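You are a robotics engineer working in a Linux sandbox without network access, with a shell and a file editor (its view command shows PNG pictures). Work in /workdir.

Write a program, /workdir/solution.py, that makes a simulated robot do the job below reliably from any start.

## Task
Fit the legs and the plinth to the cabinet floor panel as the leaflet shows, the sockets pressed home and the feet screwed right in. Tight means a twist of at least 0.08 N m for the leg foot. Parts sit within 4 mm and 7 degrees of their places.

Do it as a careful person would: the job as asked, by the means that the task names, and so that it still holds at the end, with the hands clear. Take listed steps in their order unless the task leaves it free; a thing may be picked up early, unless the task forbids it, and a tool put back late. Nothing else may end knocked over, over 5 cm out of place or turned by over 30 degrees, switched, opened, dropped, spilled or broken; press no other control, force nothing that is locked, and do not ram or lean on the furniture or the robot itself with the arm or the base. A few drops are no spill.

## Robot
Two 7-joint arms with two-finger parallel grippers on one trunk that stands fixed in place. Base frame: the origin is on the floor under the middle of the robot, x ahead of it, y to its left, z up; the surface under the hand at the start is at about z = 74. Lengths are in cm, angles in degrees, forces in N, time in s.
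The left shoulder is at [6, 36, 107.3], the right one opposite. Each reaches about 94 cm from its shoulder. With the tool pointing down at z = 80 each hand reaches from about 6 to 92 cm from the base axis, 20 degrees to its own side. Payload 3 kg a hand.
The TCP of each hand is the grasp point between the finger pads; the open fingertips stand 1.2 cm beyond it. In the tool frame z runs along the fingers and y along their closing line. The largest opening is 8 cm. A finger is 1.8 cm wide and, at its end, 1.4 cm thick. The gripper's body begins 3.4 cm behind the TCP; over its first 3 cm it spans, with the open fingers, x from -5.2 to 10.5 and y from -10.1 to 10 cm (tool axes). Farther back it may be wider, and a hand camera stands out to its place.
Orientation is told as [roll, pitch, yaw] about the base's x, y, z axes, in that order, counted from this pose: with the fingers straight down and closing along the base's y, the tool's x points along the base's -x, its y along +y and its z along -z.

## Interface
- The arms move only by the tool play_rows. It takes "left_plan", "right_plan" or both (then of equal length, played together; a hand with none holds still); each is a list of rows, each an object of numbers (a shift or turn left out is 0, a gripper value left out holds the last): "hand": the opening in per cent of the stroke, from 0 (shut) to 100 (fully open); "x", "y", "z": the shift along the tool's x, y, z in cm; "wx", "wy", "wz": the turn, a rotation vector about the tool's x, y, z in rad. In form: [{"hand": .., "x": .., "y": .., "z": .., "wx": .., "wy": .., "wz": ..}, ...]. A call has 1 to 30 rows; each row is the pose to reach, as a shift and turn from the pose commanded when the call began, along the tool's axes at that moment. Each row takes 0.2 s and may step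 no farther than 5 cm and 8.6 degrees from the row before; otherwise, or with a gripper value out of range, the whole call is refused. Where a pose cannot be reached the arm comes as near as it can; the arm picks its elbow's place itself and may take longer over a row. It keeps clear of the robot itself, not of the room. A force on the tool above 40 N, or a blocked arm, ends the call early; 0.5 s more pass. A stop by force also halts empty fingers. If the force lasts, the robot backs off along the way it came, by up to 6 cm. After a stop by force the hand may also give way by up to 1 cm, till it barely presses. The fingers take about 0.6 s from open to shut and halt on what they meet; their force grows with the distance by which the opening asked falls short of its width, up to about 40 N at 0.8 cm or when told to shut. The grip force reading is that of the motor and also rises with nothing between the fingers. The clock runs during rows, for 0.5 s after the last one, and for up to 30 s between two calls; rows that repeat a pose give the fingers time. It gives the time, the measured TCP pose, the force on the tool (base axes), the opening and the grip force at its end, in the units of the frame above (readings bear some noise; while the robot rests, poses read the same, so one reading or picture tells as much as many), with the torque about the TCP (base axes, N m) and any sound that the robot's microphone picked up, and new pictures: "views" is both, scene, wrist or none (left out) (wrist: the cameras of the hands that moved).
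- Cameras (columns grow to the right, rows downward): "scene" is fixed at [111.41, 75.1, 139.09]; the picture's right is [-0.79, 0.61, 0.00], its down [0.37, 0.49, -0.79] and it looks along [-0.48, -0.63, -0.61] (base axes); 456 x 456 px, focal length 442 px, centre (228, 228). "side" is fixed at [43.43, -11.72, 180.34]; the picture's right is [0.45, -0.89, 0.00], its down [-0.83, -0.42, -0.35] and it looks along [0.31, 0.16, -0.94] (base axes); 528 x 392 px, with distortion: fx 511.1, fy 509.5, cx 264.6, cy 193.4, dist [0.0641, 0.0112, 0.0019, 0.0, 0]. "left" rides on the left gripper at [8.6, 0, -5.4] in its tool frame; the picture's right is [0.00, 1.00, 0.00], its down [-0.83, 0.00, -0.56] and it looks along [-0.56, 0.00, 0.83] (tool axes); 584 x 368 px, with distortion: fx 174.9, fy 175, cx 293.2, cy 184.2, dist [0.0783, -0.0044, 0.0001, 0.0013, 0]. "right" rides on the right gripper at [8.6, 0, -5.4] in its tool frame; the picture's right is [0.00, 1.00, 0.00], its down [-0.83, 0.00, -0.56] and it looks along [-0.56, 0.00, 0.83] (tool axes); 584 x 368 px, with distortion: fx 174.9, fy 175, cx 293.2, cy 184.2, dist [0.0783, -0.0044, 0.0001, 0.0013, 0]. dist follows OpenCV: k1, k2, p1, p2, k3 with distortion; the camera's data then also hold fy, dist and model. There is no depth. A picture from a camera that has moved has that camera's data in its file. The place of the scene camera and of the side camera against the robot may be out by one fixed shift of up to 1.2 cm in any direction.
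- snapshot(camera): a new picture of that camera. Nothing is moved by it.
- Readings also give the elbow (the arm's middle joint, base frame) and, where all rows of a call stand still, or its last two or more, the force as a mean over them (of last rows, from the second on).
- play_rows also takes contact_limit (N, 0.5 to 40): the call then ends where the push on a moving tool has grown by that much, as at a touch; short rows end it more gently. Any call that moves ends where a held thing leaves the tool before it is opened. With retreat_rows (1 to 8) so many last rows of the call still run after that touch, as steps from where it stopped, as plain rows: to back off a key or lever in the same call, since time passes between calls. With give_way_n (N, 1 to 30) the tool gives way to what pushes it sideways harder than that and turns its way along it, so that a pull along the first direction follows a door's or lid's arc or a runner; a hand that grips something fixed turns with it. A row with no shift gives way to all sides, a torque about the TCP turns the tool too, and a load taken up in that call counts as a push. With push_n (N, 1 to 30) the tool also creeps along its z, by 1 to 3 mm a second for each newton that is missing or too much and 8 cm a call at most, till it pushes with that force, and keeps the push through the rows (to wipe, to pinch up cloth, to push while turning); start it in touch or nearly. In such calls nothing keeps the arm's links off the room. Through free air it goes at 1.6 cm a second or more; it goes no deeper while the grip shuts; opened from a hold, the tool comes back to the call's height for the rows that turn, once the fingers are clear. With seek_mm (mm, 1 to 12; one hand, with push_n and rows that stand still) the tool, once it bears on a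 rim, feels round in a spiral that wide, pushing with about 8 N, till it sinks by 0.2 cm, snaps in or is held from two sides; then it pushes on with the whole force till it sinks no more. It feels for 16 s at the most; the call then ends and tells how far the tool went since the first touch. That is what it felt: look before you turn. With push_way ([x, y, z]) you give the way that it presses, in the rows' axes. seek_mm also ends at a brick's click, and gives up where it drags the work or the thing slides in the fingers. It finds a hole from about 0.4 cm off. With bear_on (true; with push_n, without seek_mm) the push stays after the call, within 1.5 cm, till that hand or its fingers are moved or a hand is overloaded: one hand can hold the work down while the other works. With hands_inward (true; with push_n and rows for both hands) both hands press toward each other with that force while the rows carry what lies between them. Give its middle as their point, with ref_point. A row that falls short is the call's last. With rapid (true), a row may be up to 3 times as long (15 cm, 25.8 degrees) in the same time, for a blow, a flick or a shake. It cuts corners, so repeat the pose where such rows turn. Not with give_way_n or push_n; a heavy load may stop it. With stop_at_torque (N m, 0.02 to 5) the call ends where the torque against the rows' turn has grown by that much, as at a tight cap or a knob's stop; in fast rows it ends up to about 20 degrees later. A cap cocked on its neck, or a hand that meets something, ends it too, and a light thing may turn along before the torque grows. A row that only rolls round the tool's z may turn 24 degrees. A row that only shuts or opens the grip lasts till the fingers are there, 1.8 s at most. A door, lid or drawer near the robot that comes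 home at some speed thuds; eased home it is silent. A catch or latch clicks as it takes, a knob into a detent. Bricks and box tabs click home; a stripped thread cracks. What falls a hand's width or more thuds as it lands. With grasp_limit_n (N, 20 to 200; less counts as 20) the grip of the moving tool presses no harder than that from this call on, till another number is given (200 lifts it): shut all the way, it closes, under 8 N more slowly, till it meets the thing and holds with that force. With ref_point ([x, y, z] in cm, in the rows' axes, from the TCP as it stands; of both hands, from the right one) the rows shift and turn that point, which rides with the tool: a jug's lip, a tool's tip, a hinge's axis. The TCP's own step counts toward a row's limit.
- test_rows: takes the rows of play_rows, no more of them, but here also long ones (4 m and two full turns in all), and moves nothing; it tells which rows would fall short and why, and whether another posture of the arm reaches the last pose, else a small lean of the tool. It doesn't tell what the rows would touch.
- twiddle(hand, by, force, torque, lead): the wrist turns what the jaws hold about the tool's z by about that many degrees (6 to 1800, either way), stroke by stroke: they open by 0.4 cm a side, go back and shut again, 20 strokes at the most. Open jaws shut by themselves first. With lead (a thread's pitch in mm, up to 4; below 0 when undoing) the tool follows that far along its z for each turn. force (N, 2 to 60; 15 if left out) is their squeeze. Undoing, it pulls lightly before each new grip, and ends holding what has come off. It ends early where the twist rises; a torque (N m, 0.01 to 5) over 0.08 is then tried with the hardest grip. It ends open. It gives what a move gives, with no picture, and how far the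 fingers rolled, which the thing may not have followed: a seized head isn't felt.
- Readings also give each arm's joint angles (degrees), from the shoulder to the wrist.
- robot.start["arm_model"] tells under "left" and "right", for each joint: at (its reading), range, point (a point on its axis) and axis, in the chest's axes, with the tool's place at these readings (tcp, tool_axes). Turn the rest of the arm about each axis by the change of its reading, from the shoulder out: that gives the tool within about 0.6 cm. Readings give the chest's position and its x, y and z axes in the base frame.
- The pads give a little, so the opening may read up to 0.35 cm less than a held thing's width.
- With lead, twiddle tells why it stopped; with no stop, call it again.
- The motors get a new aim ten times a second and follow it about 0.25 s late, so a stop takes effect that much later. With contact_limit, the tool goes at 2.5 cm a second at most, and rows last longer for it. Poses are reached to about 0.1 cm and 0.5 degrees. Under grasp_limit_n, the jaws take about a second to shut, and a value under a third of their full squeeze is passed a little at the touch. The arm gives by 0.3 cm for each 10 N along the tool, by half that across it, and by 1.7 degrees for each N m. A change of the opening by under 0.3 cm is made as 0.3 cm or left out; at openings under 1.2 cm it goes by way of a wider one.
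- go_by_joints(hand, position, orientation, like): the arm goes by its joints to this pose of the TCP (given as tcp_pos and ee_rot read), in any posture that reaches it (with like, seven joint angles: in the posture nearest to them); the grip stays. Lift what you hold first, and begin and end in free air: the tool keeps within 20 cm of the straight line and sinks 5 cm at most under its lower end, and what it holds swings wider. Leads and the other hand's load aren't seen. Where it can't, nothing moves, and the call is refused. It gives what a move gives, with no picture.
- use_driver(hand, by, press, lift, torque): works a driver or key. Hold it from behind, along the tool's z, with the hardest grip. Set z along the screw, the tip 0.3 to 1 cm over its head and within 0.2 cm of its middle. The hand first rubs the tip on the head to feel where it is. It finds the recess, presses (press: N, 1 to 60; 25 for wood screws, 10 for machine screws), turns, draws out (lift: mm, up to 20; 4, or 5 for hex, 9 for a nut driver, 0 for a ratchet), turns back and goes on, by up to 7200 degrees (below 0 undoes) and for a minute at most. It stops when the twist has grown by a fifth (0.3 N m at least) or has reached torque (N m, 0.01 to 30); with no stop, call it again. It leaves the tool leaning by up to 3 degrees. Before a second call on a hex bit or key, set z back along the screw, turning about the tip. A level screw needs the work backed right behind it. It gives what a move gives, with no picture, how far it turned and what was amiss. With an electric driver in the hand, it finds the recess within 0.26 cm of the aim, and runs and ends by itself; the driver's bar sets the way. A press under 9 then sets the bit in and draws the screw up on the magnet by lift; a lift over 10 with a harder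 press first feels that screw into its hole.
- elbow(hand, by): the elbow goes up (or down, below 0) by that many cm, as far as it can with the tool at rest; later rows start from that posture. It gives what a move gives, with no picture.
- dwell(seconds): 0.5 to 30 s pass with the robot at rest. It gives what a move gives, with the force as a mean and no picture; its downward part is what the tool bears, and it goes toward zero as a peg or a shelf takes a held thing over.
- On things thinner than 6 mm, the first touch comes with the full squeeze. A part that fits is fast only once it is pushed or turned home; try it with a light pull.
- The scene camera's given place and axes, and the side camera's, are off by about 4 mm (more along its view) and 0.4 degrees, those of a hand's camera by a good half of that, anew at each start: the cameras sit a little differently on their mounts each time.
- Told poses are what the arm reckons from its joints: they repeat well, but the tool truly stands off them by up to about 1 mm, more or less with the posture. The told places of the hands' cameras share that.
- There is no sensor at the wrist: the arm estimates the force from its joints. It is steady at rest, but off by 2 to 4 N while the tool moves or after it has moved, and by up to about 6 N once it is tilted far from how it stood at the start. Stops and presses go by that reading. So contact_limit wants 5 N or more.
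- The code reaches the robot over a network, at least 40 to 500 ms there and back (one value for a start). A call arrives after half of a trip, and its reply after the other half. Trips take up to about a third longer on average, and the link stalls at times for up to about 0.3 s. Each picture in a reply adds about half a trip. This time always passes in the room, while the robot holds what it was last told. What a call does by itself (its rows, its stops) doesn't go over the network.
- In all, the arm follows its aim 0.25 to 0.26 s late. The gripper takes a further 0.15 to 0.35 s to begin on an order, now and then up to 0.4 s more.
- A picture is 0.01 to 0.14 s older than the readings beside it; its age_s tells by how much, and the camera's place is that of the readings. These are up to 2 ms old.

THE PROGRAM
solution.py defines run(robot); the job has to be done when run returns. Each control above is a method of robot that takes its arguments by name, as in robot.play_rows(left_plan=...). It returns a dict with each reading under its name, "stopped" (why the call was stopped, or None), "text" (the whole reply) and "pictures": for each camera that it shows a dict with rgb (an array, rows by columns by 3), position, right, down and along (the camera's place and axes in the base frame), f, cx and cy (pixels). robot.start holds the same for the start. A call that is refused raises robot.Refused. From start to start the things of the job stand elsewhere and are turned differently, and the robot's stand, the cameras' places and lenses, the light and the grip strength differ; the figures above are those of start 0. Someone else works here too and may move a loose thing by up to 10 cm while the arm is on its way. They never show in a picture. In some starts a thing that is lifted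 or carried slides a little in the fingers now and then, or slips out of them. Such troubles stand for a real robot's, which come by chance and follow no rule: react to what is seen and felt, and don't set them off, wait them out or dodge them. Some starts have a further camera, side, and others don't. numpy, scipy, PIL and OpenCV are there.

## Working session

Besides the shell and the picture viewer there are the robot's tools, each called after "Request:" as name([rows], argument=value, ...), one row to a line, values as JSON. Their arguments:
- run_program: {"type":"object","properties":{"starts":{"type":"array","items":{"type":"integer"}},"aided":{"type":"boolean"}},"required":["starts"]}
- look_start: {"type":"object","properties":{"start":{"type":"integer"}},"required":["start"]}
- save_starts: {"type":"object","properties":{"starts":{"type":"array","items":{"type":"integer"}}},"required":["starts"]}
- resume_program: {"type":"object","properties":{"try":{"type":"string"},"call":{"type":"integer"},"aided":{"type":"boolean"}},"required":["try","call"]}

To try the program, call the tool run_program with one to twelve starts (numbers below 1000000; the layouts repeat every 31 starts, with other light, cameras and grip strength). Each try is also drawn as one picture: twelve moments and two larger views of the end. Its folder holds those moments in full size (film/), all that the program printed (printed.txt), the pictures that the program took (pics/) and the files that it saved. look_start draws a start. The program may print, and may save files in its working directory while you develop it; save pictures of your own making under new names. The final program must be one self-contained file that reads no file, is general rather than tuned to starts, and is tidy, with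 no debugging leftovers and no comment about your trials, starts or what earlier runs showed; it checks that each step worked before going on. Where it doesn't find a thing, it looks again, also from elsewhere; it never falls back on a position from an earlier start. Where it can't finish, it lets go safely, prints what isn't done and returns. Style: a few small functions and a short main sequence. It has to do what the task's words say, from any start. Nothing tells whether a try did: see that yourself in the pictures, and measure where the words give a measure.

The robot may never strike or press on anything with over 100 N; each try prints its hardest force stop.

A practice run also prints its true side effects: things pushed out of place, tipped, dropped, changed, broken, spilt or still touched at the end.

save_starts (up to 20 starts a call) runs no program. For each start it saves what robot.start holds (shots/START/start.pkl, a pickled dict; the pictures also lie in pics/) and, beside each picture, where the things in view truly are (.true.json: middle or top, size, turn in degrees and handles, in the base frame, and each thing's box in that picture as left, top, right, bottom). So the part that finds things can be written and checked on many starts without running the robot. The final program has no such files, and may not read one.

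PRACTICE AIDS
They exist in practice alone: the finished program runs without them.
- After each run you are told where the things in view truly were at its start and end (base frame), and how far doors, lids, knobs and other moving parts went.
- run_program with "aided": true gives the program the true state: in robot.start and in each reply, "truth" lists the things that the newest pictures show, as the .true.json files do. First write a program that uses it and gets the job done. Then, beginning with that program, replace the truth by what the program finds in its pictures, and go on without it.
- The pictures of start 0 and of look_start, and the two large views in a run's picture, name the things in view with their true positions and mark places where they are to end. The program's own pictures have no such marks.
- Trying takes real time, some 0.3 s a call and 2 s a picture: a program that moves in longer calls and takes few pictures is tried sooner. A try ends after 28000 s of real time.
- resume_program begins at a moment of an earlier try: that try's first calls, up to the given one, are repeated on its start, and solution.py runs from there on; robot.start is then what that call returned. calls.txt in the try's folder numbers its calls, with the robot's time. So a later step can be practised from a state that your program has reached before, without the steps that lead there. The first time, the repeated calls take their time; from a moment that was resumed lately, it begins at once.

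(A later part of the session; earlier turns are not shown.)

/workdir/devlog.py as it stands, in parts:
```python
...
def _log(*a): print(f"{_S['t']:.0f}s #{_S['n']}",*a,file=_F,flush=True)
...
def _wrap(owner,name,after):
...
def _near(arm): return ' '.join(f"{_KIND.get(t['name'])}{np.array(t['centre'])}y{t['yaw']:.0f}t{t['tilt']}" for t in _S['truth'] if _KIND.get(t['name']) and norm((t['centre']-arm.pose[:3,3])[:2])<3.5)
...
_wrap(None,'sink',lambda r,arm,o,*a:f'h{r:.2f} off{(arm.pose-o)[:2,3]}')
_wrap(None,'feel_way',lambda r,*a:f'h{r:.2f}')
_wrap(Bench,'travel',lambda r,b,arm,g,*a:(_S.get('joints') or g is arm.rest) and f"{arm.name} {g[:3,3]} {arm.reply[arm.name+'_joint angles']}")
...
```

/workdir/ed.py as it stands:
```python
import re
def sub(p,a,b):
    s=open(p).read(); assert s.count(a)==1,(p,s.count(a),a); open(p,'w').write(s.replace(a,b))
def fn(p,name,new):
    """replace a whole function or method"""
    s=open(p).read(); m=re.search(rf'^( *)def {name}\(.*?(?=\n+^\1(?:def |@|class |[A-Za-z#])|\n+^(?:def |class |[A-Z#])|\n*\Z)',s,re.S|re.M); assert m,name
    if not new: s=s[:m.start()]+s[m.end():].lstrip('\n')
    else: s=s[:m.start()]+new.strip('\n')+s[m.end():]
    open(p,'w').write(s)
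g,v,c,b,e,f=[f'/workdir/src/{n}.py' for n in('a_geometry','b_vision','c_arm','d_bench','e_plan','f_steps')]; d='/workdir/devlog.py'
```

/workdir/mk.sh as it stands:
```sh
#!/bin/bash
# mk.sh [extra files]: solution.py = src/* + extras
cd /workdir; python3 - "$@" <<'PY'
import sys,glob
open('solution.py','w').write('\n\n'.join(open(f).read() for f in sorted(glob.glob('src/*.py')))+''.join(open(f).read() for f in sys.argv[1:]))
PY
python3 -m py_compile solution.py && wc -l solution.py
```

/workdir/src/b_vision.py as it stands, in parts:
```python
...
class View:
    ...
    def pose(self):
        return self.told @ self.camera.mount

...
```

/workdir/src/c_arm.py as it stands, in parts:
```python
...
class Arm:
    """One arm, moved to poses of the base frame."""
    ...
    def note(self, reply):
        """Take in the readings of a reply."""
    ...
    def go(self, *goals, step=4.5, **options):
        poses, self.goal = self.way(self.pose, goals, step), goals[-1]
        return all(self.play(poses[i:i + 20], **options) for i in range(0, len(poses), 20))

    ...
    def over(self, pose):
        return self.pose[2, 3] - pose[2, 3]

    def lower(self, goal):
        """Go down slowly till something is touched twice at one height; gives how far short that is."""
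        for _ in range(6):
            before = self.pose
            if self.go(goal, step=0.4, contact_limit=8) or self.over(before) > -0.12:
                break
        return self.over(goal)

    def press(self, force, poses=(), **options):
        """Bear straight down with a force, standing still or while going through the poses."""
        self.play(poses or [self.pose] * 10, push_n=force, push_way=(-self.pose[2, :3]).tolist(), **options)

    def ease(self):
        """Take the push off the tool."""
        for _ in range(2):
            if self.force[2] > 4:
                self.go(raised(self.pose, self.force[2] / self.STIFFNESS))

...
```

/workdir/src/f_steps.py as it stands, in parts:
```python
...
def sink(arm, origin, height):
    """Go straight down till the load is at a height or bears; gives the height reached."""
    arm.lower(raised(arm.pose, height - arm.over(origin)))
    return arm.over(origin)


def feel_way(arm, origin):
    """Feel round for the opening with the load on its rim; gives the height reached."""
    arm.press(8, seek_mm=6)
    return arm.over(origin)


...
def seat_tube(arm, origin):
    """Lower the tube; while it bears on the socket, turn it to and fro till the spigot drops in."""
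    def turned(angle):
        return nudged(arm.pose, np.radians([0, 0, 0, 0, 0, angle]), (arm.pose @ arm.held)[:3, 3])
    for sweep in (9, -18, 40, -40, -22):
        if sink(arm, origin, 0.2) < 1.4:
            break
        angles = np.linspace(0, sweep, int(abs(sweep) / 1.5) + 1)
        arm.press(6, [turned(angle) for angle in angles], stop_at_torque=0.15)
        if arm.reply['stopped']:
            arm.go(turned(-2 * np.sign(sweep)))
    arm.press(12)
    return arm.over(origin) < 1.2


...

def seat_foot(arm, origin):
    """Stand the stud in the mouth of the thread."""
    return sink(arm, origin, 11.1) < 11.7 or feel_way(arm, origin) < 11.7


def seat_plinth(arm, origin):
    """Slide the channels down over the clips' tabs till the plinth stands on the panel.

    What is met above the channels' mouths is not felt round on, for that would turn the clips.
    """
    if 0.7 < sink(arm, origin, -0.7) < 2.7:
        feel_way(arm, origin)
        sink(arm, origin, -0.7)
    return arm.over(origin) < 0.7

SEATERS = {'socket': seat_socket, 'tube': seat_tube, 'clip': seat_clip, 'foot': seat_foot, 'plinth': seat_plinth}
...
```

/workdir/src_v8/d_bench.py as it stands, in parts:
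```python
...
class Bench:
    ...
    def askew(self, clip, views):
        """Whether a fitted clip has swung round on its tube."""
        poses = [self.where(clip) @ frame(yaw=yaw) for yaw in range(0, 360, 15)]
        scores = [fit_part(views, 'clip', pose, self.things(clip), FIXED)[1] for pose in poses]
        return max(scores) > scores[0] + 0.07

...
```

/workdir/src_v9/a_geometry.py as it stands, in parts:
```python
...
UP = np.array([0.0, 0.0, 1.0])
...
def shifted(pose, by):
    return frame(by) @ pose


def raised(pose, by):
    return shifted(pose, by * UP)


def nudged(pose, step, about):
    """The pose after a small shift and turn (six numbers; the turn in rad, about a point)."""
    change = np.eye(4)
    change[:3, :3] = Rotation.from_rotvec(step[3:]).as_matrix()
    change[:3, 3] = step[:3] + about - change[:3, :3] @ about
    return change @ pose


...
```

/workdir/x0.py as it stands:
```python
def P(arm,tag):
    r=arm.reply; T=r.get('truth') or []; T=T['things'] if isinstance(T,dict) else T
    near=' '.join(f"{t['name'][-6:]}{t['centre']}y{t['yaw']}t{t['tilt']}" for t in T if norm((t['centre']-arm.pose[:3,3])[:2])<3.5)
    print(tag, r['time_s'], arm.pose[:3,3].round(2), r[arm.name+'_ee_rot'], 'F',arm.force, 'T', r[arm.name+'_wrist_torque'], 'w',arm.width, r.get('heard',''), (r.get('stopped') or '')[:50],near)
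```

```bash
cd /workdir && for a in "024_start19 112" "024_start3 81" "035_start409 77" "027_start316 87" "038_start424 130" "038_start421 117" "044_start507 96"; do set -- $a; echo "== $1"; n=$(grep -n "check_load v$2 " runs/$1/log.txt | cut -d: -f1); m=$((n-1)); [ $1 != 044_start507 -a $1 != 038_start424 -a $1 != 038_start421 ] && m=$((n-9)); sed -n "$m,$((n+9))p" runs/$1/log.txt | cut -c1-330; done
```

```text
== 024_start19
1093s #463 sight v110 moved 0.02 err[-0.03  0.03 -0.  ] yaw-0.0 lean0.0/0
1100s #466     grip {} [74.0, -15.95, 77.77] F [-0.2, -0.5, 2.2] w 5.21  
1105s #469 check_load v111 foot q0.43 w5.21 err[-0.01 -0.12  0.32] yaw0.0 lean0.1/0
1105s #469 follow_panel v111 q0.98 err[-0.05  0.12  0.  ] yaw-0.1 lean0.0/0
1111s #472     go {'contact_limit': 8} [74.23, 0.29, 91.01] F [0.5, 0.5, -1.4] w 5.21 row 4 (right hand): dF; the commanded pose 
1112s #473     go {'contact_limit': 8} [74.24, 0.31, 91.01] F [-1.0, 0.8, -1.4] w 5.21 row 2 (right hand): dF; the commanded pose 
1112s #473 sink h11.79 off[ 0.03 -0.  ]
1130s #474     press {'push_n': 8, 'seek_mm': 4} [74.31, 0.32, 90.96] F [-1.1, -3.0, 3.1] w 5.21  {'the right tool went since the first touch': [0.07, 0.0, -0.03]}
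1130s #474 feel_way h11.74
1133s #477 check_load v112 foot q0.64 w5.21 err[-0.05 -0.06 -0.07] yaw-0.0 lean0.3/1
1133s #477 follow_panel v112 q0.98 err[-0.01  0.04  0.  ] yaw-0.1 lean0.0/0
1139s #480 sink h11.37 off[ 0.08 -0.07]
1141s #481     grip {} [74.19, 0.47, 90.98] F [-1.6, -0.2, -0.4] w 6.6  
1143s #483 follow_panel v113 q0.97 err[-0.04  0.01  0.  ] yaw-0.0 lean0.0/0
1143s #483 sits v113 foot 1 q0.89 err[-0.01  0.04  0.  ] yaw-0.0 lean0.0/0
1143s #483 inspect True foot 1 tube[74.2  0.3 82. ]y-39t0 clip[75.   0.1 79.1]y-101t0 socket[74.2  0.3 76.5]y81t0 foot[74.2  0.3 89. ]y-80t0
1143s #483 next_move foot [ 65.69 -26.52  74.33] -> leg 2 right tilt 0 cost 0.0
1148s #486 sight v114 moved 0.07 err[-0.06  0.13 -0.02] yaw-0.0 lean0.0/0
1151s #488 sight v115 moved 0.02 err[-0.04  0.13 -0.02] yaw-0.0 lean0.0/0
== 024_start3
632s #348 sight v79 moved 0.04 err[-0.04  0.07 -0.01] yaw0.0 lean0.0/0
638s #351     grip {} [64.5, -25.4, 77.79] F [0.2, 0.0, -0.5] w 5.23  
644s #354 check_load v80 foot q0.32 w5.2 err[ 0.06 -0.17  0.39] yaw-0.0 lean0.6/0
644s #354 follow_panel v80 q0.95 err[-0.05  0.02  0.  ] yaw-0.5 lean0.0/0
650s #357     go {'contact_limit': 8} [59.42, 20.22, 91.02] F [-1.0, 0.4, 0.8] w 5.2 row 4 (right hand): dF; the commanded pose 
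651s #358     go {'contact_limit': 8} [59.39, 20.25, 91.02] F [0.6, -0.7, -0.2] w 5.2 row 2 (right hand): dF; the commanded pose 
651s #358 sink h11.77 off[-0.02  0.  ]
668s #359     press {'push_n': 8, 'seek_mm': 4} [59.46, 20.27, 90.99] F [-2.4, -1.7, 7.4] w 5.2  {'the right tool went since the first touch': [0.09, 0.03, -0.03]}
668s #359 feel_way h11.74
672s #363 check_load v81 foot q0.62 w5.2 err[-0.02 -0.08 -0.12] yaw0.0 lean0.3/0
672s #363 follow_panel v81 q0.96 err[-0.09 -0.1   0.  ] yaw-0.5 lean0.0/0
677s #366 sink h11.32 off[0.04 0.1 ]
679s #367     grip {} [59.48, 20.24, 90.77] F [-0.6, 0.0, 0.3] w 6.59  
681s #369 follow_panel v82 q0.96 err[-0.1 -0.1  0. ] yaw-0.5 lean0.0/0
681s #369 sits v82 foot 2 q0.92 err[-0.08  0.02  0.  ] yaw-0.0 lean0.0/0
681s #369 inspect True foot 2 tube[59.4 20.1 82. ]y-89t0 socket[59.4 20.1 76.5]y-89t0 foot[59.4 20.1 89. ]y-56t0
681s #369 next_move foot [ 75.28 -34.59  74.09] -> leg 3 right tilt 0 cost 0.3
688s #372 sight v83 moved 0.10 err[-0.09 -0.09  0.04] yaw0.0 lean0.0/1
690s #374 sight v84 moved 0.01 err[-0.1  -0.09  0.04] yaw-0.0 lean0.0/1
== 035_start409
565s #320 sight v75 moved 0.04 err[-0.01 -0.05  0.03] yaw-0.0 lean0.0/0
572s #323     grip {} [65.73, -13.88, 77.7] F [-0.9, 0.0, 0.8] w 5.22  
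576s #326 check_load v76 foot q0.90 w5.22 err[-0.01  0.02  0.02] yaw-0.0 lean0.2/0
576s #326 follow_panel v76 q0.99 err[-0.01 -0.07  0.01] yaw0.3 lean0.0/0
582s #329     go {'contact_limit': 8} [75.11, 19.74, 91.04] F [0.1, -0.3, 0.1] w 5.2 row 4 (left hand): dF; the commanded pose  
583s #330     go {'contact_limit': 8} [75.03, 19.75, 91.04] F [-1.0, -0.3, 0.7] w 5.2 row 3 (left hand): dF; the commanded pose  
583s #330 sink h12.01 off[-0.01 -0.06]
600s #331     press {'push_n': 8, 'seek_mm': 6} [75.2, 20.47, 90.95] F [-3.2, -6.3, 7.8] w 5.2  {'the left tool went since the first touch': [0.11, 0.7, -0.07]}
600s #331 feel_way h11.92
605s #335 check_load v77 foot q0.76 w5.2 err[-0.01  0.04 -0.04] yaw-0.0 lean0.1/1
605s #335 follow_panel v77 q0.95 err[ 0.01 -0.02  0.01] yaw-0.2 lean0.0/0
610s #338 sink h11.40 off[-0.05 -0.05]
614s #341     grip {} [74.94, 20.37, 91.1] F [-0.9, 0.5, 0.2] w 6.6  
615s #343 follow_panel v78 q0.97 err[ 0.03 -0.01  0.01] yaw-0.1 lean0.0/0
615s #343 sits v78 foot 0 q0.93 err[0.03 0.03 0.01] yaw0.0 lean0.0/0
615s #343 inspect True foot 0 tube[75.  20.3 82. ]y-83t0 clip[75.8 20.5 79.1]y-83t0 socket[75.  20.3 76.5]y-83t0 foot[75.  20.3 89. ]y-65t0
615s #343 next_move foot [ 74.61 -15.69  74.38] -> leg 1 right tilt 14 cost 1.0
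620s #344 travel left [ 56.  69. 104.] [-19.5, 10.6, -14.8, 109.9, 3.3, 60.2, -35.6]
624s #347 sight v79 moved 0.02 err[ 0.1  -0.01  0.03] yaw0.0 lean0.0/0
== 027_start316
776s #392     go {'contact_limit': 8} [75.94, -35.02, 77.82] F [0.6, -0.1, 1.0] w 6.65 row 10 (right hand): dF; the commanded pos 
779s #394     grip {} [76.04, -35.04, 77.74] F [0.9, 2.4, 3.6] w 5.27  
785s #397 check_load v86 foot q0.47 w5.27 err[-0.53 -0.22 -0.12] yaw-0.0 lean0.2/3
785s #397 follow_panel v86 q0.92 err[ 0.05 -0.04  0.01] yaw-0.5 lean0.0/0
792s #400     go {'contact_limit': 8} [59.87, 0.67, 91.49] F [-0.4, 1.0, 0.6] w 5.27 row 4 (right hand): dF; the commanded pose 
793s #401     go {'contact_limit': 8} [59.8, 0.68, 91.46] F [-0.4, -0.4, 0.5] w 5.27 row 3 (right hand): dF; the commanded pose 
793s #401 sink h11.92 off[-0.02  0.03]
811s #402     press {'push_n': 8, 'seek_mm': 6} [59.68, 1.27, 91.38] F [-0.6, -0.7, 6.2] w 5.27  {'the right tool went since the first touch': [-0.14, 0.51, -0.09]}
811s #402 feel_way h11.84
815s #406 check_load v87 foot q0.48 w5.27 err[-0.53 -0.32 -0.09] yaw0.0 lean0.2/5
815s #406 follow_panel v87 q0.91 err[ 0.03 -0.04  0.01] yaw-0.5 lean0.0/0
822s #409     go {'contact_limit': 8} [59.84, 0.79, 91.48] F [0.6, -0.6, 1.8] w 5.27 row 4 (right hand): dF; the commanded pose 
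823s #410     go {'contact_limit': 8} [59.83, 0.74, 91.48] F [0.5, 0.0, 1.3] w 5.27 row 3 (right hand): dF; the commanded pose 
823s #410 sink h11.94 off[0.02 0.05]
840s #411     press {'push_n': 8, 'seek_mm': 6} [59.23, 0.79, 90.89] F [0.4, -0.8, 7.5] w 5.27  {'the right tool went since the first touch': [-0.65, 0.02, -0.56]}
840s #411 feel_way h11.35
843s #413     grip {} [59.16, 0.72, 90.8] F [0.7, -0.3, -1.0] w 6.67  
845s #415 follow_panel v88 q0.86 err[ 0.03 -0.03  0.01] yaw-0.5 lean0.0/0
845s #415 sits v88 foot 3 q0.80 err[ 0.03 -0.03  0.01] yaw0.0 lean0.0/0
== 038_start424
1062s #514     grip {} [64.5, -28.62, 77.74] F [-1.0, 0.1, 0.3] w 5.26  
1068s #517 check_load v130 foot q0.96 w5.26 err[ 0.07  0.03 -0.13] yaw-0.0 lean0.6/1
1068s #517 follow_panel v130 q0.93 err[ 0.1   0.09 -0.  ] yaw0.6 lean0.0/0
1073s #520     go {'contact_limit': 8} [58.19, 19.78, 91.34] F [0.8, -0.3, 1.7] w 5.26 row 4 (right hand): dF; the commanded pose 
1074s #521     go {'contact_limit': 8} [58.14, 19.77, 91.32] F [0.2, 0.1, 0.4] w 5.26 row 3 (right hand): dF; the commanded pose 
1074s #521 sink h12.07 off[-0.03  0.02]
1078s #522     press {'push_n': 8, 'seek_mm': 6} [58.0, 19.62, 90.71] F [-0.3, 0.3, 0.1] w 5.26 row 10 (right hand): it sank and bears aga {'the right tool went since the first touch': [-0.18, -0.2, -0.6]}
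1078s #522 feel_way h11.46
1080s #523     grip {} [58.0, 19.62, 90.7] F [-0.3, 0.2, -0.6] w 6.67  
1082s #525 follow_panel v131 q0.90 err[ 0.1   0.14 -0.  ] yaw0.5 lean0.0/0
1082s #525 sits v131 foot 2 q0.32 err[ 0.39  0.05 -0.1 ] yaw0.0 lean0.0/1
== 038_start421
1060s #490     go {} [57.88, 17.99, 95.8] F [-2.0, -0.3, -0.1] w 5.22  {'hardest press of base, trunk or arm so far': '46 N'}
1060s #491 check_load v117 foot q0.90 w5.22 err[ 0.1  -0.04  0.06] yaw-0.0 lean0.3/0
1060s #491 follow_panel v117 q0.87 err[ 0.12 -0.05  0.  ] yaw-0.2 lean0.0/0
1062s #492     go {} [57.87, 18.27, 94.12] F [-1.5, -0.5, -0.5] w 5.22  {'hardest press of base, trunk or arm so far': '46 N'}
1064s #493     go {'contact_limit': 8} [57.76, 18.25, 91.71] F [-1.6, -1.5, 1.3] w 5.22  {'hardest press of base, trunk or arm so far': '46 N'}
1066s #494     go {'contact_limit': 8} [57.83, 18.3, 90.6] F [-1.7, -1.6, 8.6] w 5.22  {'hardest press of base, trunk or arm so far': '46 N'}
1066s #494 sink h11.51 off[-0.01  0.07]
1067s #495     go {} [57.86, 18.28, 90.62] F [-0.9, -0.4, 3.0] w 5.22  {'hardest press of base, trunk or arm so far': '46 N'}
1069s #496     grip {} [57.81, 18.27, 90.49] F [-1.6, 0.4, 1.1] w 6.63  {'hardest press of base, trunk or arm so far': '46 N'}
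1071s #497     go {} [57.77, 18.22, 95.47] F [0.7, 1.2, -0.3] w 6.63  {'hardest press of base, trunk or arm so far': '46 N'}
1071s #498 follow_panel v118 q0.88 err[ 0.09 -0.06  0.  ] yaw-0.2 lean0.0/0
== 044_start507
660s #396     grip {} [74.3, -34.77, 77.59] F [1.9, 0.4, 0.8] w 5.29  
666s #399 check_load v96 foot q0.46 w5.29 err[ 0.05 -0.04 -0.08] yaw0.0 lean0.1/6
666s #399 follow_panel v96 q0.89 err[ 0.12 -0.05 -0.01] yaw-0.2 lean0.0/0
670s #402     go {'contact_limit': 8} [58.37, -1.42, 91.2] F [1.0, 0.9, 2.0] w 5.29 row 4 (right hand): dF; the commanded pose 
672s #403     go {'contact_limit': 8} [58.33, -1.41, 91.19] F [1.5, -0.4, 1.5] w 5.29 row 2 (right hand): dF; the commanded pose 
672s #403 sink h11.81 off[0.06 0.03]
689s #404     press {'push_n': 8, 'seek_mm': 6} [58.35, -1.21, 90.72] F [3.2, -5.3, 8.8] w 5.27  {'the right tool went since the first touch': [0.0, 0.18, -0.45]}
689s #404 feel_way h11.34
691s #406     grip {} [58.23, -0.93, 90.74] F [1.1, -0.1, 0.7] w 6.68  
692s #408 follow_panel v97 q0.84 err[ 0.09 -0.08 -0.01] yaw0.3 lean0.0/0
692s #408 sits v97 foot 3 q0.82 err[ 0.09  0.01 -0.01] yaw-0.0 lean0.0/0
```

```bash
cd /workdir && cat > x2.py <<'EOF'

HOW='give'
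def run(robot):
    arm=Arm(robot,'right')
    def near():
        L=arm.reply.get('truth') or []; L=L['things'] if isinstance(L,dict) else L
        n={t['name'][-4:]:t for t in L if norm((t['centre']-arm.pose[:3,3])[:2])<3.5}
        return n.get('foot'),n.get('tube')
    def T(tag):
        f,u=near()
        return f"{tag} h{arm.over(origin):.2f} xy{(arm.pose-origin)[:2,3].round(2)} F{arm.force} foot{f and (f['centre'],f['tilt'],f['yaw'])} tube{u and (u['centre'],u['tilt'])} {str(arm.reply['stopped'] or '')[22:60]}"
    origin=raised(arm.pose,-11.65)
    arm.note({**arm.reply,**robot.snapshot(camera='right')})
    tip=np.array([57.6,.7,75.8])
    def act(how,o):
        t=arm.reply['time_s']
        if how=='give': arm.press(16,give_way_n=2)
        else: arm.press(8,seek_mm=3)
        print('      ',T(f"{how} {arm.reply['time_s']-t:.1f}s"))
    print(T('start')); act('give',origin)
    line=origin[:3,1]; ahead=np.cross(line,UP)
    base=shifted(origin,(-.15,0,0))
    for lean_,off,how in ((5,.2,'give'),(5,-.2,'give'),(-5,.2,'give'),(-5,-.2,'give'),(6,0,'give'),(-6,0,'give'),(5,.2,'seek'),(5,-.2,'seek'),(-5,.2,'seek'),(-5,-.2,'seek'),(6,0,'seek'),(-6,0,'seek')):
        arm.ease()
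        axis=np.r_[near()[0]['centre'][:2],89]
        arm.go(nudged(arm.pose,np.radians([0,0,0,0,0,10]),axis))
        arm.go(raised(arm.pose,1.2),step=.4)
        if near()[1]['centre'][2]>82.4:
            print(T('LIFTED')); arm.lower(raised(arm.pose,-1.5)); arm.press(8); break
        o=nudged(base,np.r_[off*ahead,np.radians(lean_)*line],tip)
        arm.go(raised(o,13.5),step=1.2); arm.lower(raised(o,12.6))
        sink(arm,o,11.1); print(T(f'{lean_} {off}')); act(how,o)
EOF
./mk.sh x0.py x2.py
```

```text
1718 solution.py
```

Request:
resume_program(try="047_start526", call=399, aided=true)

```text
start 526: the program ran to its end; ended at 969 s after 100 calls; force stops 0; side effects: ul foot1 is still touched; picture: runs/051_start526/film.png
truly, at the start (base frame, cm): cabinet floor panel middle [69.5, 9.1, 74.9], turned -90.0 degrees; leg tube middle [83.0, -11.5, 80.2], turned -90.0 degrees; leg tube middle [83.0, -17.5, 80.2], turned -90.0 degrees; leg tube middle [83.0, -23.5, 80.2], turned -90.0 degrees; leg tube middle [83.0, -29.5, 80.2], turned -90.0 degrees; plinth clip middle [76.6, 41.2, 77.1], turned -83.0 degrees; plinth clip middle [77.6, 32.3, 77.1], turned -83.0 degrees; plinth middle [68.4, 47.4, 83.6], turned 7.0 degrees; leg socket middle [59.8, 39.2, 77.1], turned -83.0 degrees; leg foot middle [64.5, -15.5, 76.1], turned -90.0 degrees; leg socket middle [60.9, 30.3, 77.1], turned -83.0 degrees; leg foot middle [64.4, -33.4, 75.8], turned -99.0 degrees; leg socket middle [67.8, 40.2, 77.1], turned -83.0 degrees; leg foot middle [73.5, -15.5, 76.1], turned -90.0 degrees; leg socket middle [68.8, 31.2, 77.1], turned -83.0 degrees; leg foot middle [73.5, -25.5, 76.1], turned -90.0 degrees
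truly, at the end (base frame, cm): cabinet floor panel middle [65.7, 10.0, 74.9], turned -82.0 degrees; leg tube middle [57.3, -0.1, 82.0], turned -81.0 degrees; leg tube middle [71.9, 19.7, 82.0], turned -82.0 degrees; leg tube middle [74.4, 2.4, 82.0], turned -142.0 degrees; leg tube middle [54.9, 17.2, 82.0], turned -22.0 degrees; plinth clip middle [72.7, 19.8, 79.1], turned -82.0 degrees; plinth clip middle [75.2, 2.6, 79.1], turned -77.0 degrees; plinth middle [68.4, 47.4, 83.6], turned 7.0 degrees; leg socket middle [71.9, 19.7, 76.5], turned -82.0 degrees; leg foot middle [71.9, 19.7, 89.0], turned -48.0 degrees; leg socket middle [57.4, -0.2, 76.5], turned -82.0 degrees; leg foot middle [57.2, 0.6, 89.5], turned -149.0 degrees; leg socket middle [74.4, 2.3, 76.6], turned 98.0 degrees; leg foot middle [74.4, 2.4, 89.0], turned -67.0 degrees; leg socket middle [54.8, 17.3, 76.5], turned -82.0 degrees; leg foot middle [54.9, 17.2, 89.0], turned -39.0 degrees
0.25  0.06] F[-0.2 -2.  15.4] foot([57.7, 0.8, 89.3], 10, -148.0) tube([57.7, 0.6, 82.0], 1) 
-5 -0.2 h11.54 xy[-0.71 -0.21] F[ 0.6 -0.3  1.1] foot([57.2, 0.6, 89.1], 10, -148.0) tube([57.5, 0.5, 82.0], 1) t hand): the force on the tool changed
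       give 2.8s h11.55 xy[-0.57 -0.21] F[ 0.1 -1.7 16. ] foot([57.4, 0.5, 89.1], 9, -148.0) tube([57.6, 0.5, 82.0], 1) 
6 0 h11.46 xy[0.18 0.21] F[1.6 0.9 0.9] foot([57.8, 0.8, 89.0], 2, -148.0) tube([57.6, 0.7, 82.0], 2) t hand): the force on the tool changed
       give 2.8s h11.44 xy[0.21 0.19] F[ 0.6  0.1 14.8] foot([57.8, 0.8, 89.0], 2, -148.0) tube([57.7, 0.7, 82.0], 2) 
-6 0 h11.71 xy[-0.45 -0.17] F[ 1.7 -1.7  0.3] foot([57.5, 0.6, 89.3], 7, -148.0) tube([57.6, 0.5, 82.0], 0) t hand): the force on the tool changed
       give 2.8s h11.40 xy[-0.31 -0.1 ] F[ 0.9 -3.6 17.6] foot([57.5, 0.6, 88.9], 1, -148.0) tube([57.6, 0.5, 82.0], 1) 
5 0.2 h11.56 xy[0.29 0.24] F[ 0.8 -1.7  0.1] foot([57.8, 0.8, 89.1], 10, -148.0) tube([57.5, 0.4, 82.0], 2) t hand): the force on the tool changed
       seek 17.3s h11.55 xy[0.2 0. ] F[ 3.5 -0.5  5.5] foot([57.7, 0.5, 89.1], 10, -149.0) tube([57.5, 0.3, 82.0], 1) 
5 -0.2 h11.77 xy[0.01 0.07] F[0.7 0.6 0.9] foot([57.5, 0.6, 89.3], 9, -147.0) tube([57.5, 0.3, 82.0], 1) t hand): the force on the tool changed
       seek 17.3s h11.69 xy[0.13 0.1 ] F[ 1.3 -1.7  8.3] foot([57.7, 0.6, 89.2], 8, -149.0) tube([57.5, 0.4, 82.0], 2) 
-5 0.2 h11.90 xy[-0.24 -0.05] F[ 0.   0.5 -0.5] foot([57.5, 0.6, 89.4], 1, -148.0) tube([57.5, 0.3, 82.0], 1) t hand): the force on the tool changed
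       seek 17.6s h11.41 xy[-0.5  -0.15] F[ 3.4 -0.7  6.9] foot([57.3, 0.5, 89.0], 1, -148.0) tube([57.3, 0.4, 82.0], 1) 
-5 -0.2 h11.46 xy[-0.61 -0.2 ] F[ 0.8 -0.8  0.9] foot([57.2, 0.4, 89.0], 1, -148.0) tube([57.2, 0.3, 82.0], 1) t hand): the force on the tool changed
       seek 17.2s h11.40 xy[-0.59 -0.39] F[2.4 1.9 4.9] foot([57.2, 0.3, 88.9], 1, -147.0) tube([57.2, 0.3, 82.0], 1) 
6 0 h12.14 xy[0.12 0.26] F[ 1.7 -1.   0. ] foot([57.6, 0.8, 89.7], 10, -147.0) tube([57.4, -0.2, 82.0], 0) t hand): the force on the tool changed
       seek 17.3s h12.11 xy[0.39 0.33] F[ 0.4 -0.2  7.3] foot([57.9, 0.8, 89.7], 10, -147.0) tube([57.5, -0.1, 82.0], 1) 
-6 0 h12.02 xy[-0.43 -0.12] F[ 1.1 -0.6  0. ] foot([57.4, 0.6, 89.6], 2, -148.0) tube([57.3, -0.2, 82.0], 0) t hand): the force on the tool changed
       seek 17.4s h12.01 xy[-0.58 -0.08] F[2.1 0.4 5.7] foot([57.2, 0.6, 89.5], 2, -149.0) tube([57.3, -0.1, 82.0], 2)
```

```bash
cd /workdir && cat runs/051_start526/printed.txt | cut -c1-200 | head -14
```

```text
start h11.65 xy[0. 0.] F[0.1 0.1 1.1] foot([57.8, 0.7, 89.2], 5, -148.0) tube([57.7, 0.8, 82.0], 1) 
       give 3.2s h11.40 xy[0.09 0.15] F[ 0.3 -1.2 16. ] foot([57.8, 0.8, 88.9], 1, -147.0) tube([57.7, 0.8, 82.0], 1) 
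5 0.2 h11.47 xy[0.37 0.29] F[ 1.  -3.4  6.2] foot([58.0, 0.9, 89.0], 3, -148.0) tube([57.7, 0.8, 82.0], 3) 
       give 2.8s h11.45 xy[0.34 0.25] F[ 0.5 -3.5 14.4] foot([58.0, 0.9, 89.0], 2, -147.0) tube([57.7, 0.8, 82.0], 2) 
5 -0.2 h11.47 xy[-0.06  0.16] F[0.6 0.1 7.2] foot([57.6, 0.8, 89.0], 0, -148.0) tube([57.5, 0.8, 82.0], 0) 
       give 2.7s h11.46 xy[-0.03  0.21] F[ 0.1 -0.8 15.6] foot([57.6, 0.8, 88.9], 1, -148.0) tube([57.6, 0.8, 82.0], 1) 
-5 0.2 h11.83 xy[-0.26  0.02] F[-0.1 -0.9  1.1] foot([57.7, 0.8, 89.4], 10, -148.0) tube([57.6, 0.6, 82.0], 1) t hand): the force on the tool changed
       give 2.7s h11.80 xy[-0.25  0.06] F[-0.2 -2.  15.4] foot([57.7, 0.8, 89.3], 10, -148.0) tube([57.7, 0.6, 82.0], 1) 
-5 -0.2 h11.54 xy[-0.71 -0.21] F[ 0.6 -0.3  1.1] foot([57.2, 0.6, 89.1], 10, -148.0) tube([57.5, 0.5, 82.0], 1) t hand): the force on the tool changed
       give 2.8s h11.55 xy[-0.57 -0.21] F[ 0.1 -1.7 16. ] foot([57.4, 0.5, 89.1], 9, -148.0) tube([57.6, 0.5, 82.0], 1) 
6 0 h11.46 xy[0.18 0.21] F[1.6 0.9 0.9] foot([57.8, 0.8, 89.0], 2, -148.0) tube([57.6, 0.7, 82.0], 2) t hand): the force on the tool changed
       give 2.8s h11.44 xy[0.21 0.19] F[ 0.6  0.1 14.8] foot([57.8, 0.8, 89.0], 2, -148.0) tube([57.7, 0.7, 82.0], 2) 
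-6 0 h11.71 xy[-0.45 -0.17] F[ 1.7 -1.7  0.3] foot([57.5, 0.6, 89.3], 7, -148.0) tube([57.6, 0.5, 82.0], 0) t hand): the force on the tool changed
       give 2.8s h11.40 xy[-0.31 -0.1 ] F[ 0.9 -3.6 17.6] foot([57.5, 0.6, 88.9], 1, -148.0) tube([57.6, 0.5, 82.0], 1) 
```

```bash
cd /workdir && rm -rf src_v10 && cp -r src src_v10 && python - <<'EOF'
from ed import *
fn(f,'seat_foot','''
def seat_foot(arm, origin):
    """Press the stud into the mouth of the thread, which also rights a foot that hangs askew."""
    sink(arm, origin, 11.1)
    arm.press(16, give_way_n=2)
    if arm.over(origin) > 11.7:
        feel_way(arm, origin)
        arm.press(16, give_way_n=2)
    if arm.over(origin) <= 11.7:
        return True
    arm.ease()
    arm.go(arm.turned(10))  # if the thread has caught after all, the foot would lift the tube
    return False
''')
sub(f,'''    def turned(angle):
        return nudged(arm.pose, np.radians([0, 0, 0, 0, 0, angle]), (arm.pose @ arm.held)[:3, 3])
''','')
sub(f,'[turned(angle) for angle in angles]','[arm.turned(angle) for angle in angles]')
sub(f,'arm.go(turned(-2 * np.sign(sweep)))','arm.go(arm.turned(-2 * np.sign(sweep)))')
sub(c,'''    def lower(self, goal):''','''    def turned(self, angle):
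        """The hand's pose with its load turned about the upright."""
        return nudged(self.pose, np.radians([0, 0, 0, 0, 0, angle]), (self.pose @ self.held)[:3, 3])

    def lower(self, goal):''')
sub(d,"_wrap(None,'feel_way'","_sf=SEATERS['foot']\ndef _seat_foot(arm,o):\n    r=_sf(arm,o); _log('seat_foot',r,f'h{arm.over(o):.2f}',_near(arm)); return r\nSEATERS['foot']=_seat_foot\n_wrap(None,'feel_way'")
EOF
./mk.sh devlog.py
```

```text
1782 solution.py
```

Request:
run_program(starts=[526,507,514,528,529,530], aided=true)

```text
start 526: the program ran to its end; ended at 1304 s after 472 calls; force stops 0; side effects: none; picture: runs/052_start526/film.png
truly, at the start (base frame, cm): cabinet floor panel middle [69.5, 9.1, 74.9], turned -90.0 degrees; leg tube middle [83.0, -11.5, 80.2], turned -90.0 degrees; leg tube middle [83.0, -17.5, 80.2], turned -90.0 degrees; leg tube middle [83.0, -23.5, 80.2], turned -90.0 degrees; leg tube middle [83.0, -29.5, 80.2], turned -90.0 degrees; plinth clip middle [76.6, 41.2, 77.1], turned -83.0 degrees; plinth clip middle [77.6, 32.3, 77.1], turned -83.0 degrees; plinth middle [68.4, 47.4, 83.6], turned 7.0 degrees; leg socket middle [59.8, 39.2, 77.1], turned -83.0 degrees; leg foot middle [64.5, -15.5, 76.1], turned -90.0 degrees; leg socket middle [60.9, 30.3, 77.1], turned -83.0 degrees; leg foot middle [64.4, -33.4, 75.8], turned -99.0 degrees; leg socket middle [67.8, 40.2, 77.1], turned -83.0 degrees; leg foot middle [73.5, -15.5, 76.1], turned -90.0 degrees; leg socket middle [68.8, 31.2, 77.1], turned -83.0 degrees; leg foot middle [73.5, -25.5, 76.1], turned -90.0 degrees
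truly, at the end (base frame, cm): cabinet floor panel middle [68.5, 9.5, 74.9], turned -90.0 degrees; leg tube middle [58.7, 0.7, 82.0], turned -92.0 degrees; leg tube middle [76.0, 18.3, 82.0], turned -90.0 degrees; leg tube middle [58.8, 18.4, 82.0], turned -33.0 degrees; leg tube middle [75.9, 0.7, 82.0], turned -90.0 degrees; plinth clip middle [76.8, 18.3, 79.1], turned -90.0 degrees; plinth clip middle [76.7, 0.7, 79.1], turned -90.0 degrees; plinth middle [80.2, 9.4, 83.0], turned -90.0 degrees; leg socket middle [76.0, 18.3, 76.6], turned -90.0 degrees; leg foot middle [76.0, 18.3, 87.4], turned -59.0 degrees; leg socket middle [58.8, 0.7, 76.6], turned -90.0 degrees; leg foot middle [58.7, 0.7, 87.4], turned 16.0 degrees; leg socket middle [76.0, 0.7, 76.6], turned 90.0 degrees; leg foot middle [76.0, 0.7, 87.4], turned -60.0 degrees; leg socket middle [58.8, 18.4, 76.5], turned -90.0 degrees; leg foot middle [58.8, 18.4, 87.4], turned -50.0 degrees
The legs and the plinth are fitted.

start 507: the program ran to its end; ended at 1219 s after 474 calls; force stops 0; side effects: none; picture: runs/052_start507/film.png
truly, at the start (base frame, cm): cabinet floor panel middle [73.4, 7.1, 74.9], turned -89.0 degrees; leg tube middle [84.7, -12.8, 80.2], turned -90.0 degrees; leg tube middle [84.7, -18.8, 80.2], turned -90.0 degrees; leg tube middle [84.6, -24.8, 80.2], turned -90.0 degrees; leg tube middle [84.6, -30.8, 80.2], turned -90.0 degrees; plinth clip middle [81.3, 38.8, 77.1], turned -90.0 degrees; plinth clip middle [81.2, 29.8, 77.1], turned -90.0 degrees; plinth middle [73.9, 46.0, 83.6], turned 0.0 degrees; leg socket middle [64.4, 38.9, 77.1], turned -90.0 degrees; leg foot middle [66.2, -16.6, 76.1], turned -90.0 degrees; leg socket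 middle [64.4, 29.9, 77.1], turned -90.0 degrees; leg foot middle [74.3, -34.6, 75.8], turned 35.0 degrees; leg socket middle [72.4, 38.9, 77.1], turned -90.0 degrees; leg foot middle [75.2, -16.7, 76.1], turned -90.0 degrees; leg socket middle [72.4, 29.9, 77.1], turned -90.0 degrees; leg foot middle [75.1, -26.7, 76.1], turned -90.0 degrees
truly, at the end (base frame, cm): cabinet floor panel middle [67.5, 7.8, 74.9], turned -89.0 degrees; leg tube middle [57.7, 16.4, 82.0], turned -91.0 degrees; leg tube middle [58.0, -1.2, 82.0], turned -91.0 degrees; leg tube middle [75.2, -0.9, 82.0], turned -151.0 degrees; leg tube middle [74.9, 16.8, 82.0], turned -91.0 degrees; plinth clip middle [75.7, 16.7, 79.1], turned -89.0 degrees; plinth clip middle [76.0, -0.9, 79.1], turned -89.0 degrees; plinth middle [79.3, 7.9, 83.0], turned -89.0 degrees; leg socket middle [74.9, 16.7, 76.6], turned -89.0 degrees; leg foot middle [74.9, 16.8, 87.4], turned -64.0 degrees; leg socket middle [58.0, -1.2, 76.6], turned -89.0 degrees; leg foot middle [58.0, -1.2, 87.4], turned -27.0 degrees; leg socket middle [75.2, -0.9, 76.5], turned 91.0 degrees; leg foot middle [75.2, -0.9, 87.4], turned -76.0 degrees; leg socket middle [57.7, 16.4, 76.5], turned -89.0 degrees; leg foot middle [57.7, 16.4, 87.4], turned -89.0 degrees
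The legs and the plinth are fitted.

start 514: the program ran to its end; ended at 1272 s after 477 calls; force stops 0; side effects: none; picture: runs/052_start514/film.png
truly, at the start (base frame, cm): cabinet floor panel middle [71.3, 7.1, 74.9], turned -87.0 degrees; leg tube middle [81.9, -11.7, 80.2], turned -89.0 degrees; leg tube middle [82.1, -17.7, 80.2], turned -89.0 degrees; leg tube middle [82.2, -23.7, 80.2], turned -89.0 degrees; leg tube middle [82.3, -29.7, 80.2], turned -89.0 degrees; plinth clip middle [84.3, 40.9, 77.1], turned -89.0 degrees; plinth clip middle [84.6, 31.9, 77.1], turned -88.0 degrees; plinth middle [76.8, 47.8, 83.6], turned 2.0 degrees; leg socket middle [67.4, 40.5, 77.1], turned -88.0 degrees; leg foot middle [63.5, -16.0, 76.1], turned -89.0 degrees; leg socket middle [67.7, 31.5, 77.1], turned -88.0 degrees; leg foot middle [69.5, -33.8, 75.8], turned 18.0 degrees; leg socket middle [75.4, 40.7, 77.1], turned -88.0 degrees; leg foot middle [72.5, -15.9, 76.1], turned -89.0 degrees; leg socket middle [75.7, 31.7, 77.1], turned -88.0 degrees; leg foot middle [72.7, -25.9, 76.1], turned -89.0 degrees
truly, at the end (base frame, cm): cabinet floor panel middle [67.0, 7.6, 74.9], turned -86.0 degrees; leg tube middle [57.9, -1.8, 82.0], turned -29.0 degrees; leg tube middle [73.9, 16.9, 82.0], turned -88.0 degrees; leg tube middle [56.8, 15.8, 82.0], turned -29.0 degrees; leg tube middle [75.0, -0.7, 82.0], turned -27.0 degrees; plinth clip middle [74.7, 17.0, 79.1], turned -86.0 degrees; plinth clip middle [75.9, -0.6, 79.1], turned -86.0 degrees; plinth middle [78.7, 8.3, 83.0], turned -86.0 degrees; leg socket middle [73.9, 16.9, 76.5], turned -86.0 degrees; leg foot middle [73.9, 16.9, 87.4], turned -56.0 degrees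; leg socket middle [57.9, -1.8, 76.6], turned -86.0 degrees; leg foot middle [57.9, -1.8, 87.4], turned -39.0 degrees; leg socket middle [75.1, -0.7, 76.6], turned 94.0 degrees; leg foot middle [75.0, -0.6, 87.4], turned -68.0 degrees; leg socket middle [56.8, 15.8, 76.6], turned -86.0 degrees; leg foot middle [56.8, 15.8, 87.4], turned -57.0 degrees
The legs and the plinth are fitted.

start 528: the program ran to its end; ended at 1278 s after 509 calls; force stops 0; side effects: none; picture: runs/052_start528/film.png
truly, at the start (base frame, cm): cabinet floor panel middle [74.0, 13.0, 74.9], turned -90.0 degrees; leg tube middle [84.7, -4.6, 80.2], turned -88.0 degrees; leg tube middle [84.9, -10.6, 80.2], turned -88.0 degrees; leg tube middle [85.0, -16.6, 80.2], turned -88.0 degrees; leg tube middle [85.2, -22.6, 80.2], turned -88.0 degrees; plinth clip middle [81.1, 42.3, 77.1], turned -96.0 degrees; plinth clip middle [80.1, 33.4, 77.1], turned -96.0 degrees; plinth middle [74.5, 50.1, 83.6], turned -6.0 degrees; leg socket middle [64.3, 44.1, 77.1], turned -96.0 degrees; leg foot middle [66.3, -9.1, 76.1], turned -88.0 degrees; leg socket middle [63.4, 35.1, 77.1], turned -96.0 degrees; leg foot middle [66.6, -19.1, 76.1], turned -88.0 degrees; leg socket middle [72.3, 43.2, 77.1], turned -96.0 degrees; leg foot middle [75.3, -8.9, 76.1], turned -88.0 degrees; leg socket middle [71.3, 34.3, 77.1], turned -96.0 degrees; leg foot middle [65.9, -29.0, 75.8], turned -109.0 degrees
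truly, at the end (base frame, cm): cabinet floor panel middle [68.6, 13.8, 74.9], turned -93.0 degrees; leg tube middle [58.5, 5.4, 82.0], turned -34.0 degrees; leg tube middle [59.3, 23.0, 82.0], turned -95.0 degrees; leg tube middle [75.6, 4.7, 82.0], turned -93.0 degrees; leg tube middle [76.4, 22.3, 82.0], turned -93.0 degrees; plinth clip middle [77.2, 22.2, 79.1], turned -95.0 degrees; plinth clip middle [76.4, 4.6, 79.1], turned -94.0 degrees; plinth middle [80.3, 13.2, 83.0], turned -93.0 degrees; leg socket middle [76.5, 22.2, 76.6], turned -93.0 degrees; leg foot middle [76.4, 22.3, 87.4], turned -76.0 degrees; leg socket middle [58.5, 5.4, 76.6], turned -93.0 degrees; leg foot middle [75.6, 4.7, 87.4], turned -75.0 degrees; leg socket middle [75.7, 4.6, 76.6], turned 87.0 degrees; leg foot middle [59.3, 23.0, 87.4], turned -82.0 degrees; leg socket middle [59.3, 23.0, 76.6], turned -93.0 degrees; leg foot middle [58.5, 5.5, 87.4], turned -171.0 degrees
The legs and the plinth are fitted.

start 529: the program ran to its end; ended at 1190 s after 480 calls; force stops 0; side effects: none; picture: runs/052_start529/film.png
truly, at the start (base frame, cm): cabinet floor panel middle [72.1, 10.7, 74.9], turned -90.0 degrees; leg tube middle [86.2, -12.9, 80.2], turned -95.0 degrees; leg tube middle [85.7, -18.9, 80.2], turned -95.0 degrees; leg tube middle [85.2, -24.9, 80.2], turned -95.0 degrees; leg tube middle [84.7, -30.9, 80.2], turned -95.0 degrees; plinth clip middle [78.7, 41.0, 77.1], turned -94.0 degrees; plinth clip middle [78.1, 32.0, 77.1], turned -94.0 degrees; plinth middle [71.9, 48.6, 83.6], turned -4.0 degrees; leg socket middle [61.9, 42.2, 77.1], turned -94.0 degrees; leg foot middle [67.4, -15.5, 76.1], turned -95.0 degrees; leg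 socket middle [61.2, 33.2, 77.1], turned -94.0 degrees; leg foot middle [66.6, -25.4, 76.1], turned -95.0 degrees; leg socket middle [69.9, 41.6, 77.1], turned -94.0 degrees; leg foot middle [76.4, -16.2, 76.1], turned -95.0 degrees; leg socket middle [69.2, 32.6, 77.1], turned -94.0 degrees; leg foot middle [69.5, -35.7, 75.8], turned -169.0 degrees
truly, at the end (base frame, cm): cabinet floor panel middle [67.7, 11.2, 74.9], turned -89.0 degrees; leg tube middle [58.1, 2.3, 82.0], turned -91.0 degrees; leg tube middle [75.3, 2.5, 82.0], turned -151.0 degrees; leg tube middle [57.9, 19.9, 82.0], turned -32.0 degrees; leg tube middle [75.1, 20.1, 82.0], turned -91.0 degrees; plinth clip middle [76.0, 20.1, 79.1], turned -89.0 degrees; plinth clip middle [76.2, 2.5, 79.1], turned -89.0 degrees; plinth middle [79.6, 11.4, 83.0], turned -89.0 degrees; leg socket middle [75.1, 20.1, 76.6], turned -89.0 degrees; leg foot middle [75.1, 20.1, 87.4], turned -81.0 degrees; leg socket middle [57.9, 19.9, 76.6], turned -89.0 degrees; leg foot middle [57.9, 19.9, 87.4], turned -68.0 degrees; leg socket middle [75.3, 2.5, 76.5], turned 91.0 degrees; leg foot middle [75.3, 2.5, 87.4], turned -99.0 degrees; leg socket middle [58.1, 2.3, 76.6], turned -89.0 degrees; leg foot middle [58.1, 2.3, 87.4], turned 153.0 degrees
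The legs and the plinth are fitted.

start 530: the program ran to its end; ended at 1206 s after 472 calls; force stops 0; side effects: none; picture: runs/052_start530/film.png
truly, at the start (base frame, cm): cabinet floor panel middle [73.6, 11.0, 74.9], turned -90.0 degrees; leg tube middle [83.0, -11.5, 80.2], turned -90.0 degrees; leg tube middle [83.0, -17.5, 80.2], turned -90.0 degrees; leg tube middle [83.0, -23.5, 80.2], turned -90.0 degrees; leg tube middle [83.0, -29.5, 80.2], turned -90.0 degrees; plinth clip middle [82.1, 39.9, 77.1], turned -94.0 degrees; plinth clip middle [81.5, 30.9, 77.1], turned -94.0 degrees; plinth middle [75.3, 47.5, 83.6], turned -4.0 degrees; leg socket middle [65.3, 41.1, 77.1], turned -94.0 degrees; leg foot middle [64.5, -15.5, 76.1], turned -90.0 degrees; leg socket middle [64.6, 32.2, 77.1], turned -94.0 degrees; leg foot middle [64.5, -25.5, 76.1], turned -90.0 degrees; leg socket middle [73.3, 40.6, 77.1], turned -94.0 degrees; leg foot middle [73.5, -15.5, 76.1], turned -90.0 degrees; leg socket middle [72.6, 31.6, 77.1], turned -94.0 degrees; leg foot middle [75.4, -34.6, 75.8], turned 160.0 degrees
truly, at the end (base frame, cm): cabinet floor panel middle [68.9, 12.0, 74.9], turned -93.0 degrees; leg tube middle [75.9, 2.8, 82.0], turned -96.0 degrees; leg tube middle [76.9, 20.3, 82.0], turned -96.0 degrees; leg tube middle [59.8, 21.4, 82.0], turned -95.0 degrees; leg tube middle [58.8, 3.8, 82.0], turned -96.0 degrees; plinth clip middle [77.8, 20.3, 79.1], turned -93.0 degrees; plinth clip middle [76.7, 2.8, 79.1], turned -93.0 degrees; plinth middle [80.8, 11.4, 83.0], turned -93.0 degrees; leg socket middle [76.9, 20.3, 76.5], turned -93.0 degrees; leg foot middle [76.9, 20.3, 87.4], turned -63.0 degrees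; leg socket middle [59.8, 21.4, 76.6], turned -93.0 degrees; leg foot middle [59.8, 21.5, 87.4], turned -65.0 degrees; leg socket middle [75.9, 2.8, 76.5], turned 87.0 degrees; leg foot middle [75.9, 2.8, 87.4], turned -94.0 degrees; leg socket middle [58.7, 3.8, 76.6], turned -93.0 degrees; leg foot middle [58.8, 3.8, 87.4], turned 105.0 degrees
The legs and the plinth are fitted.
```

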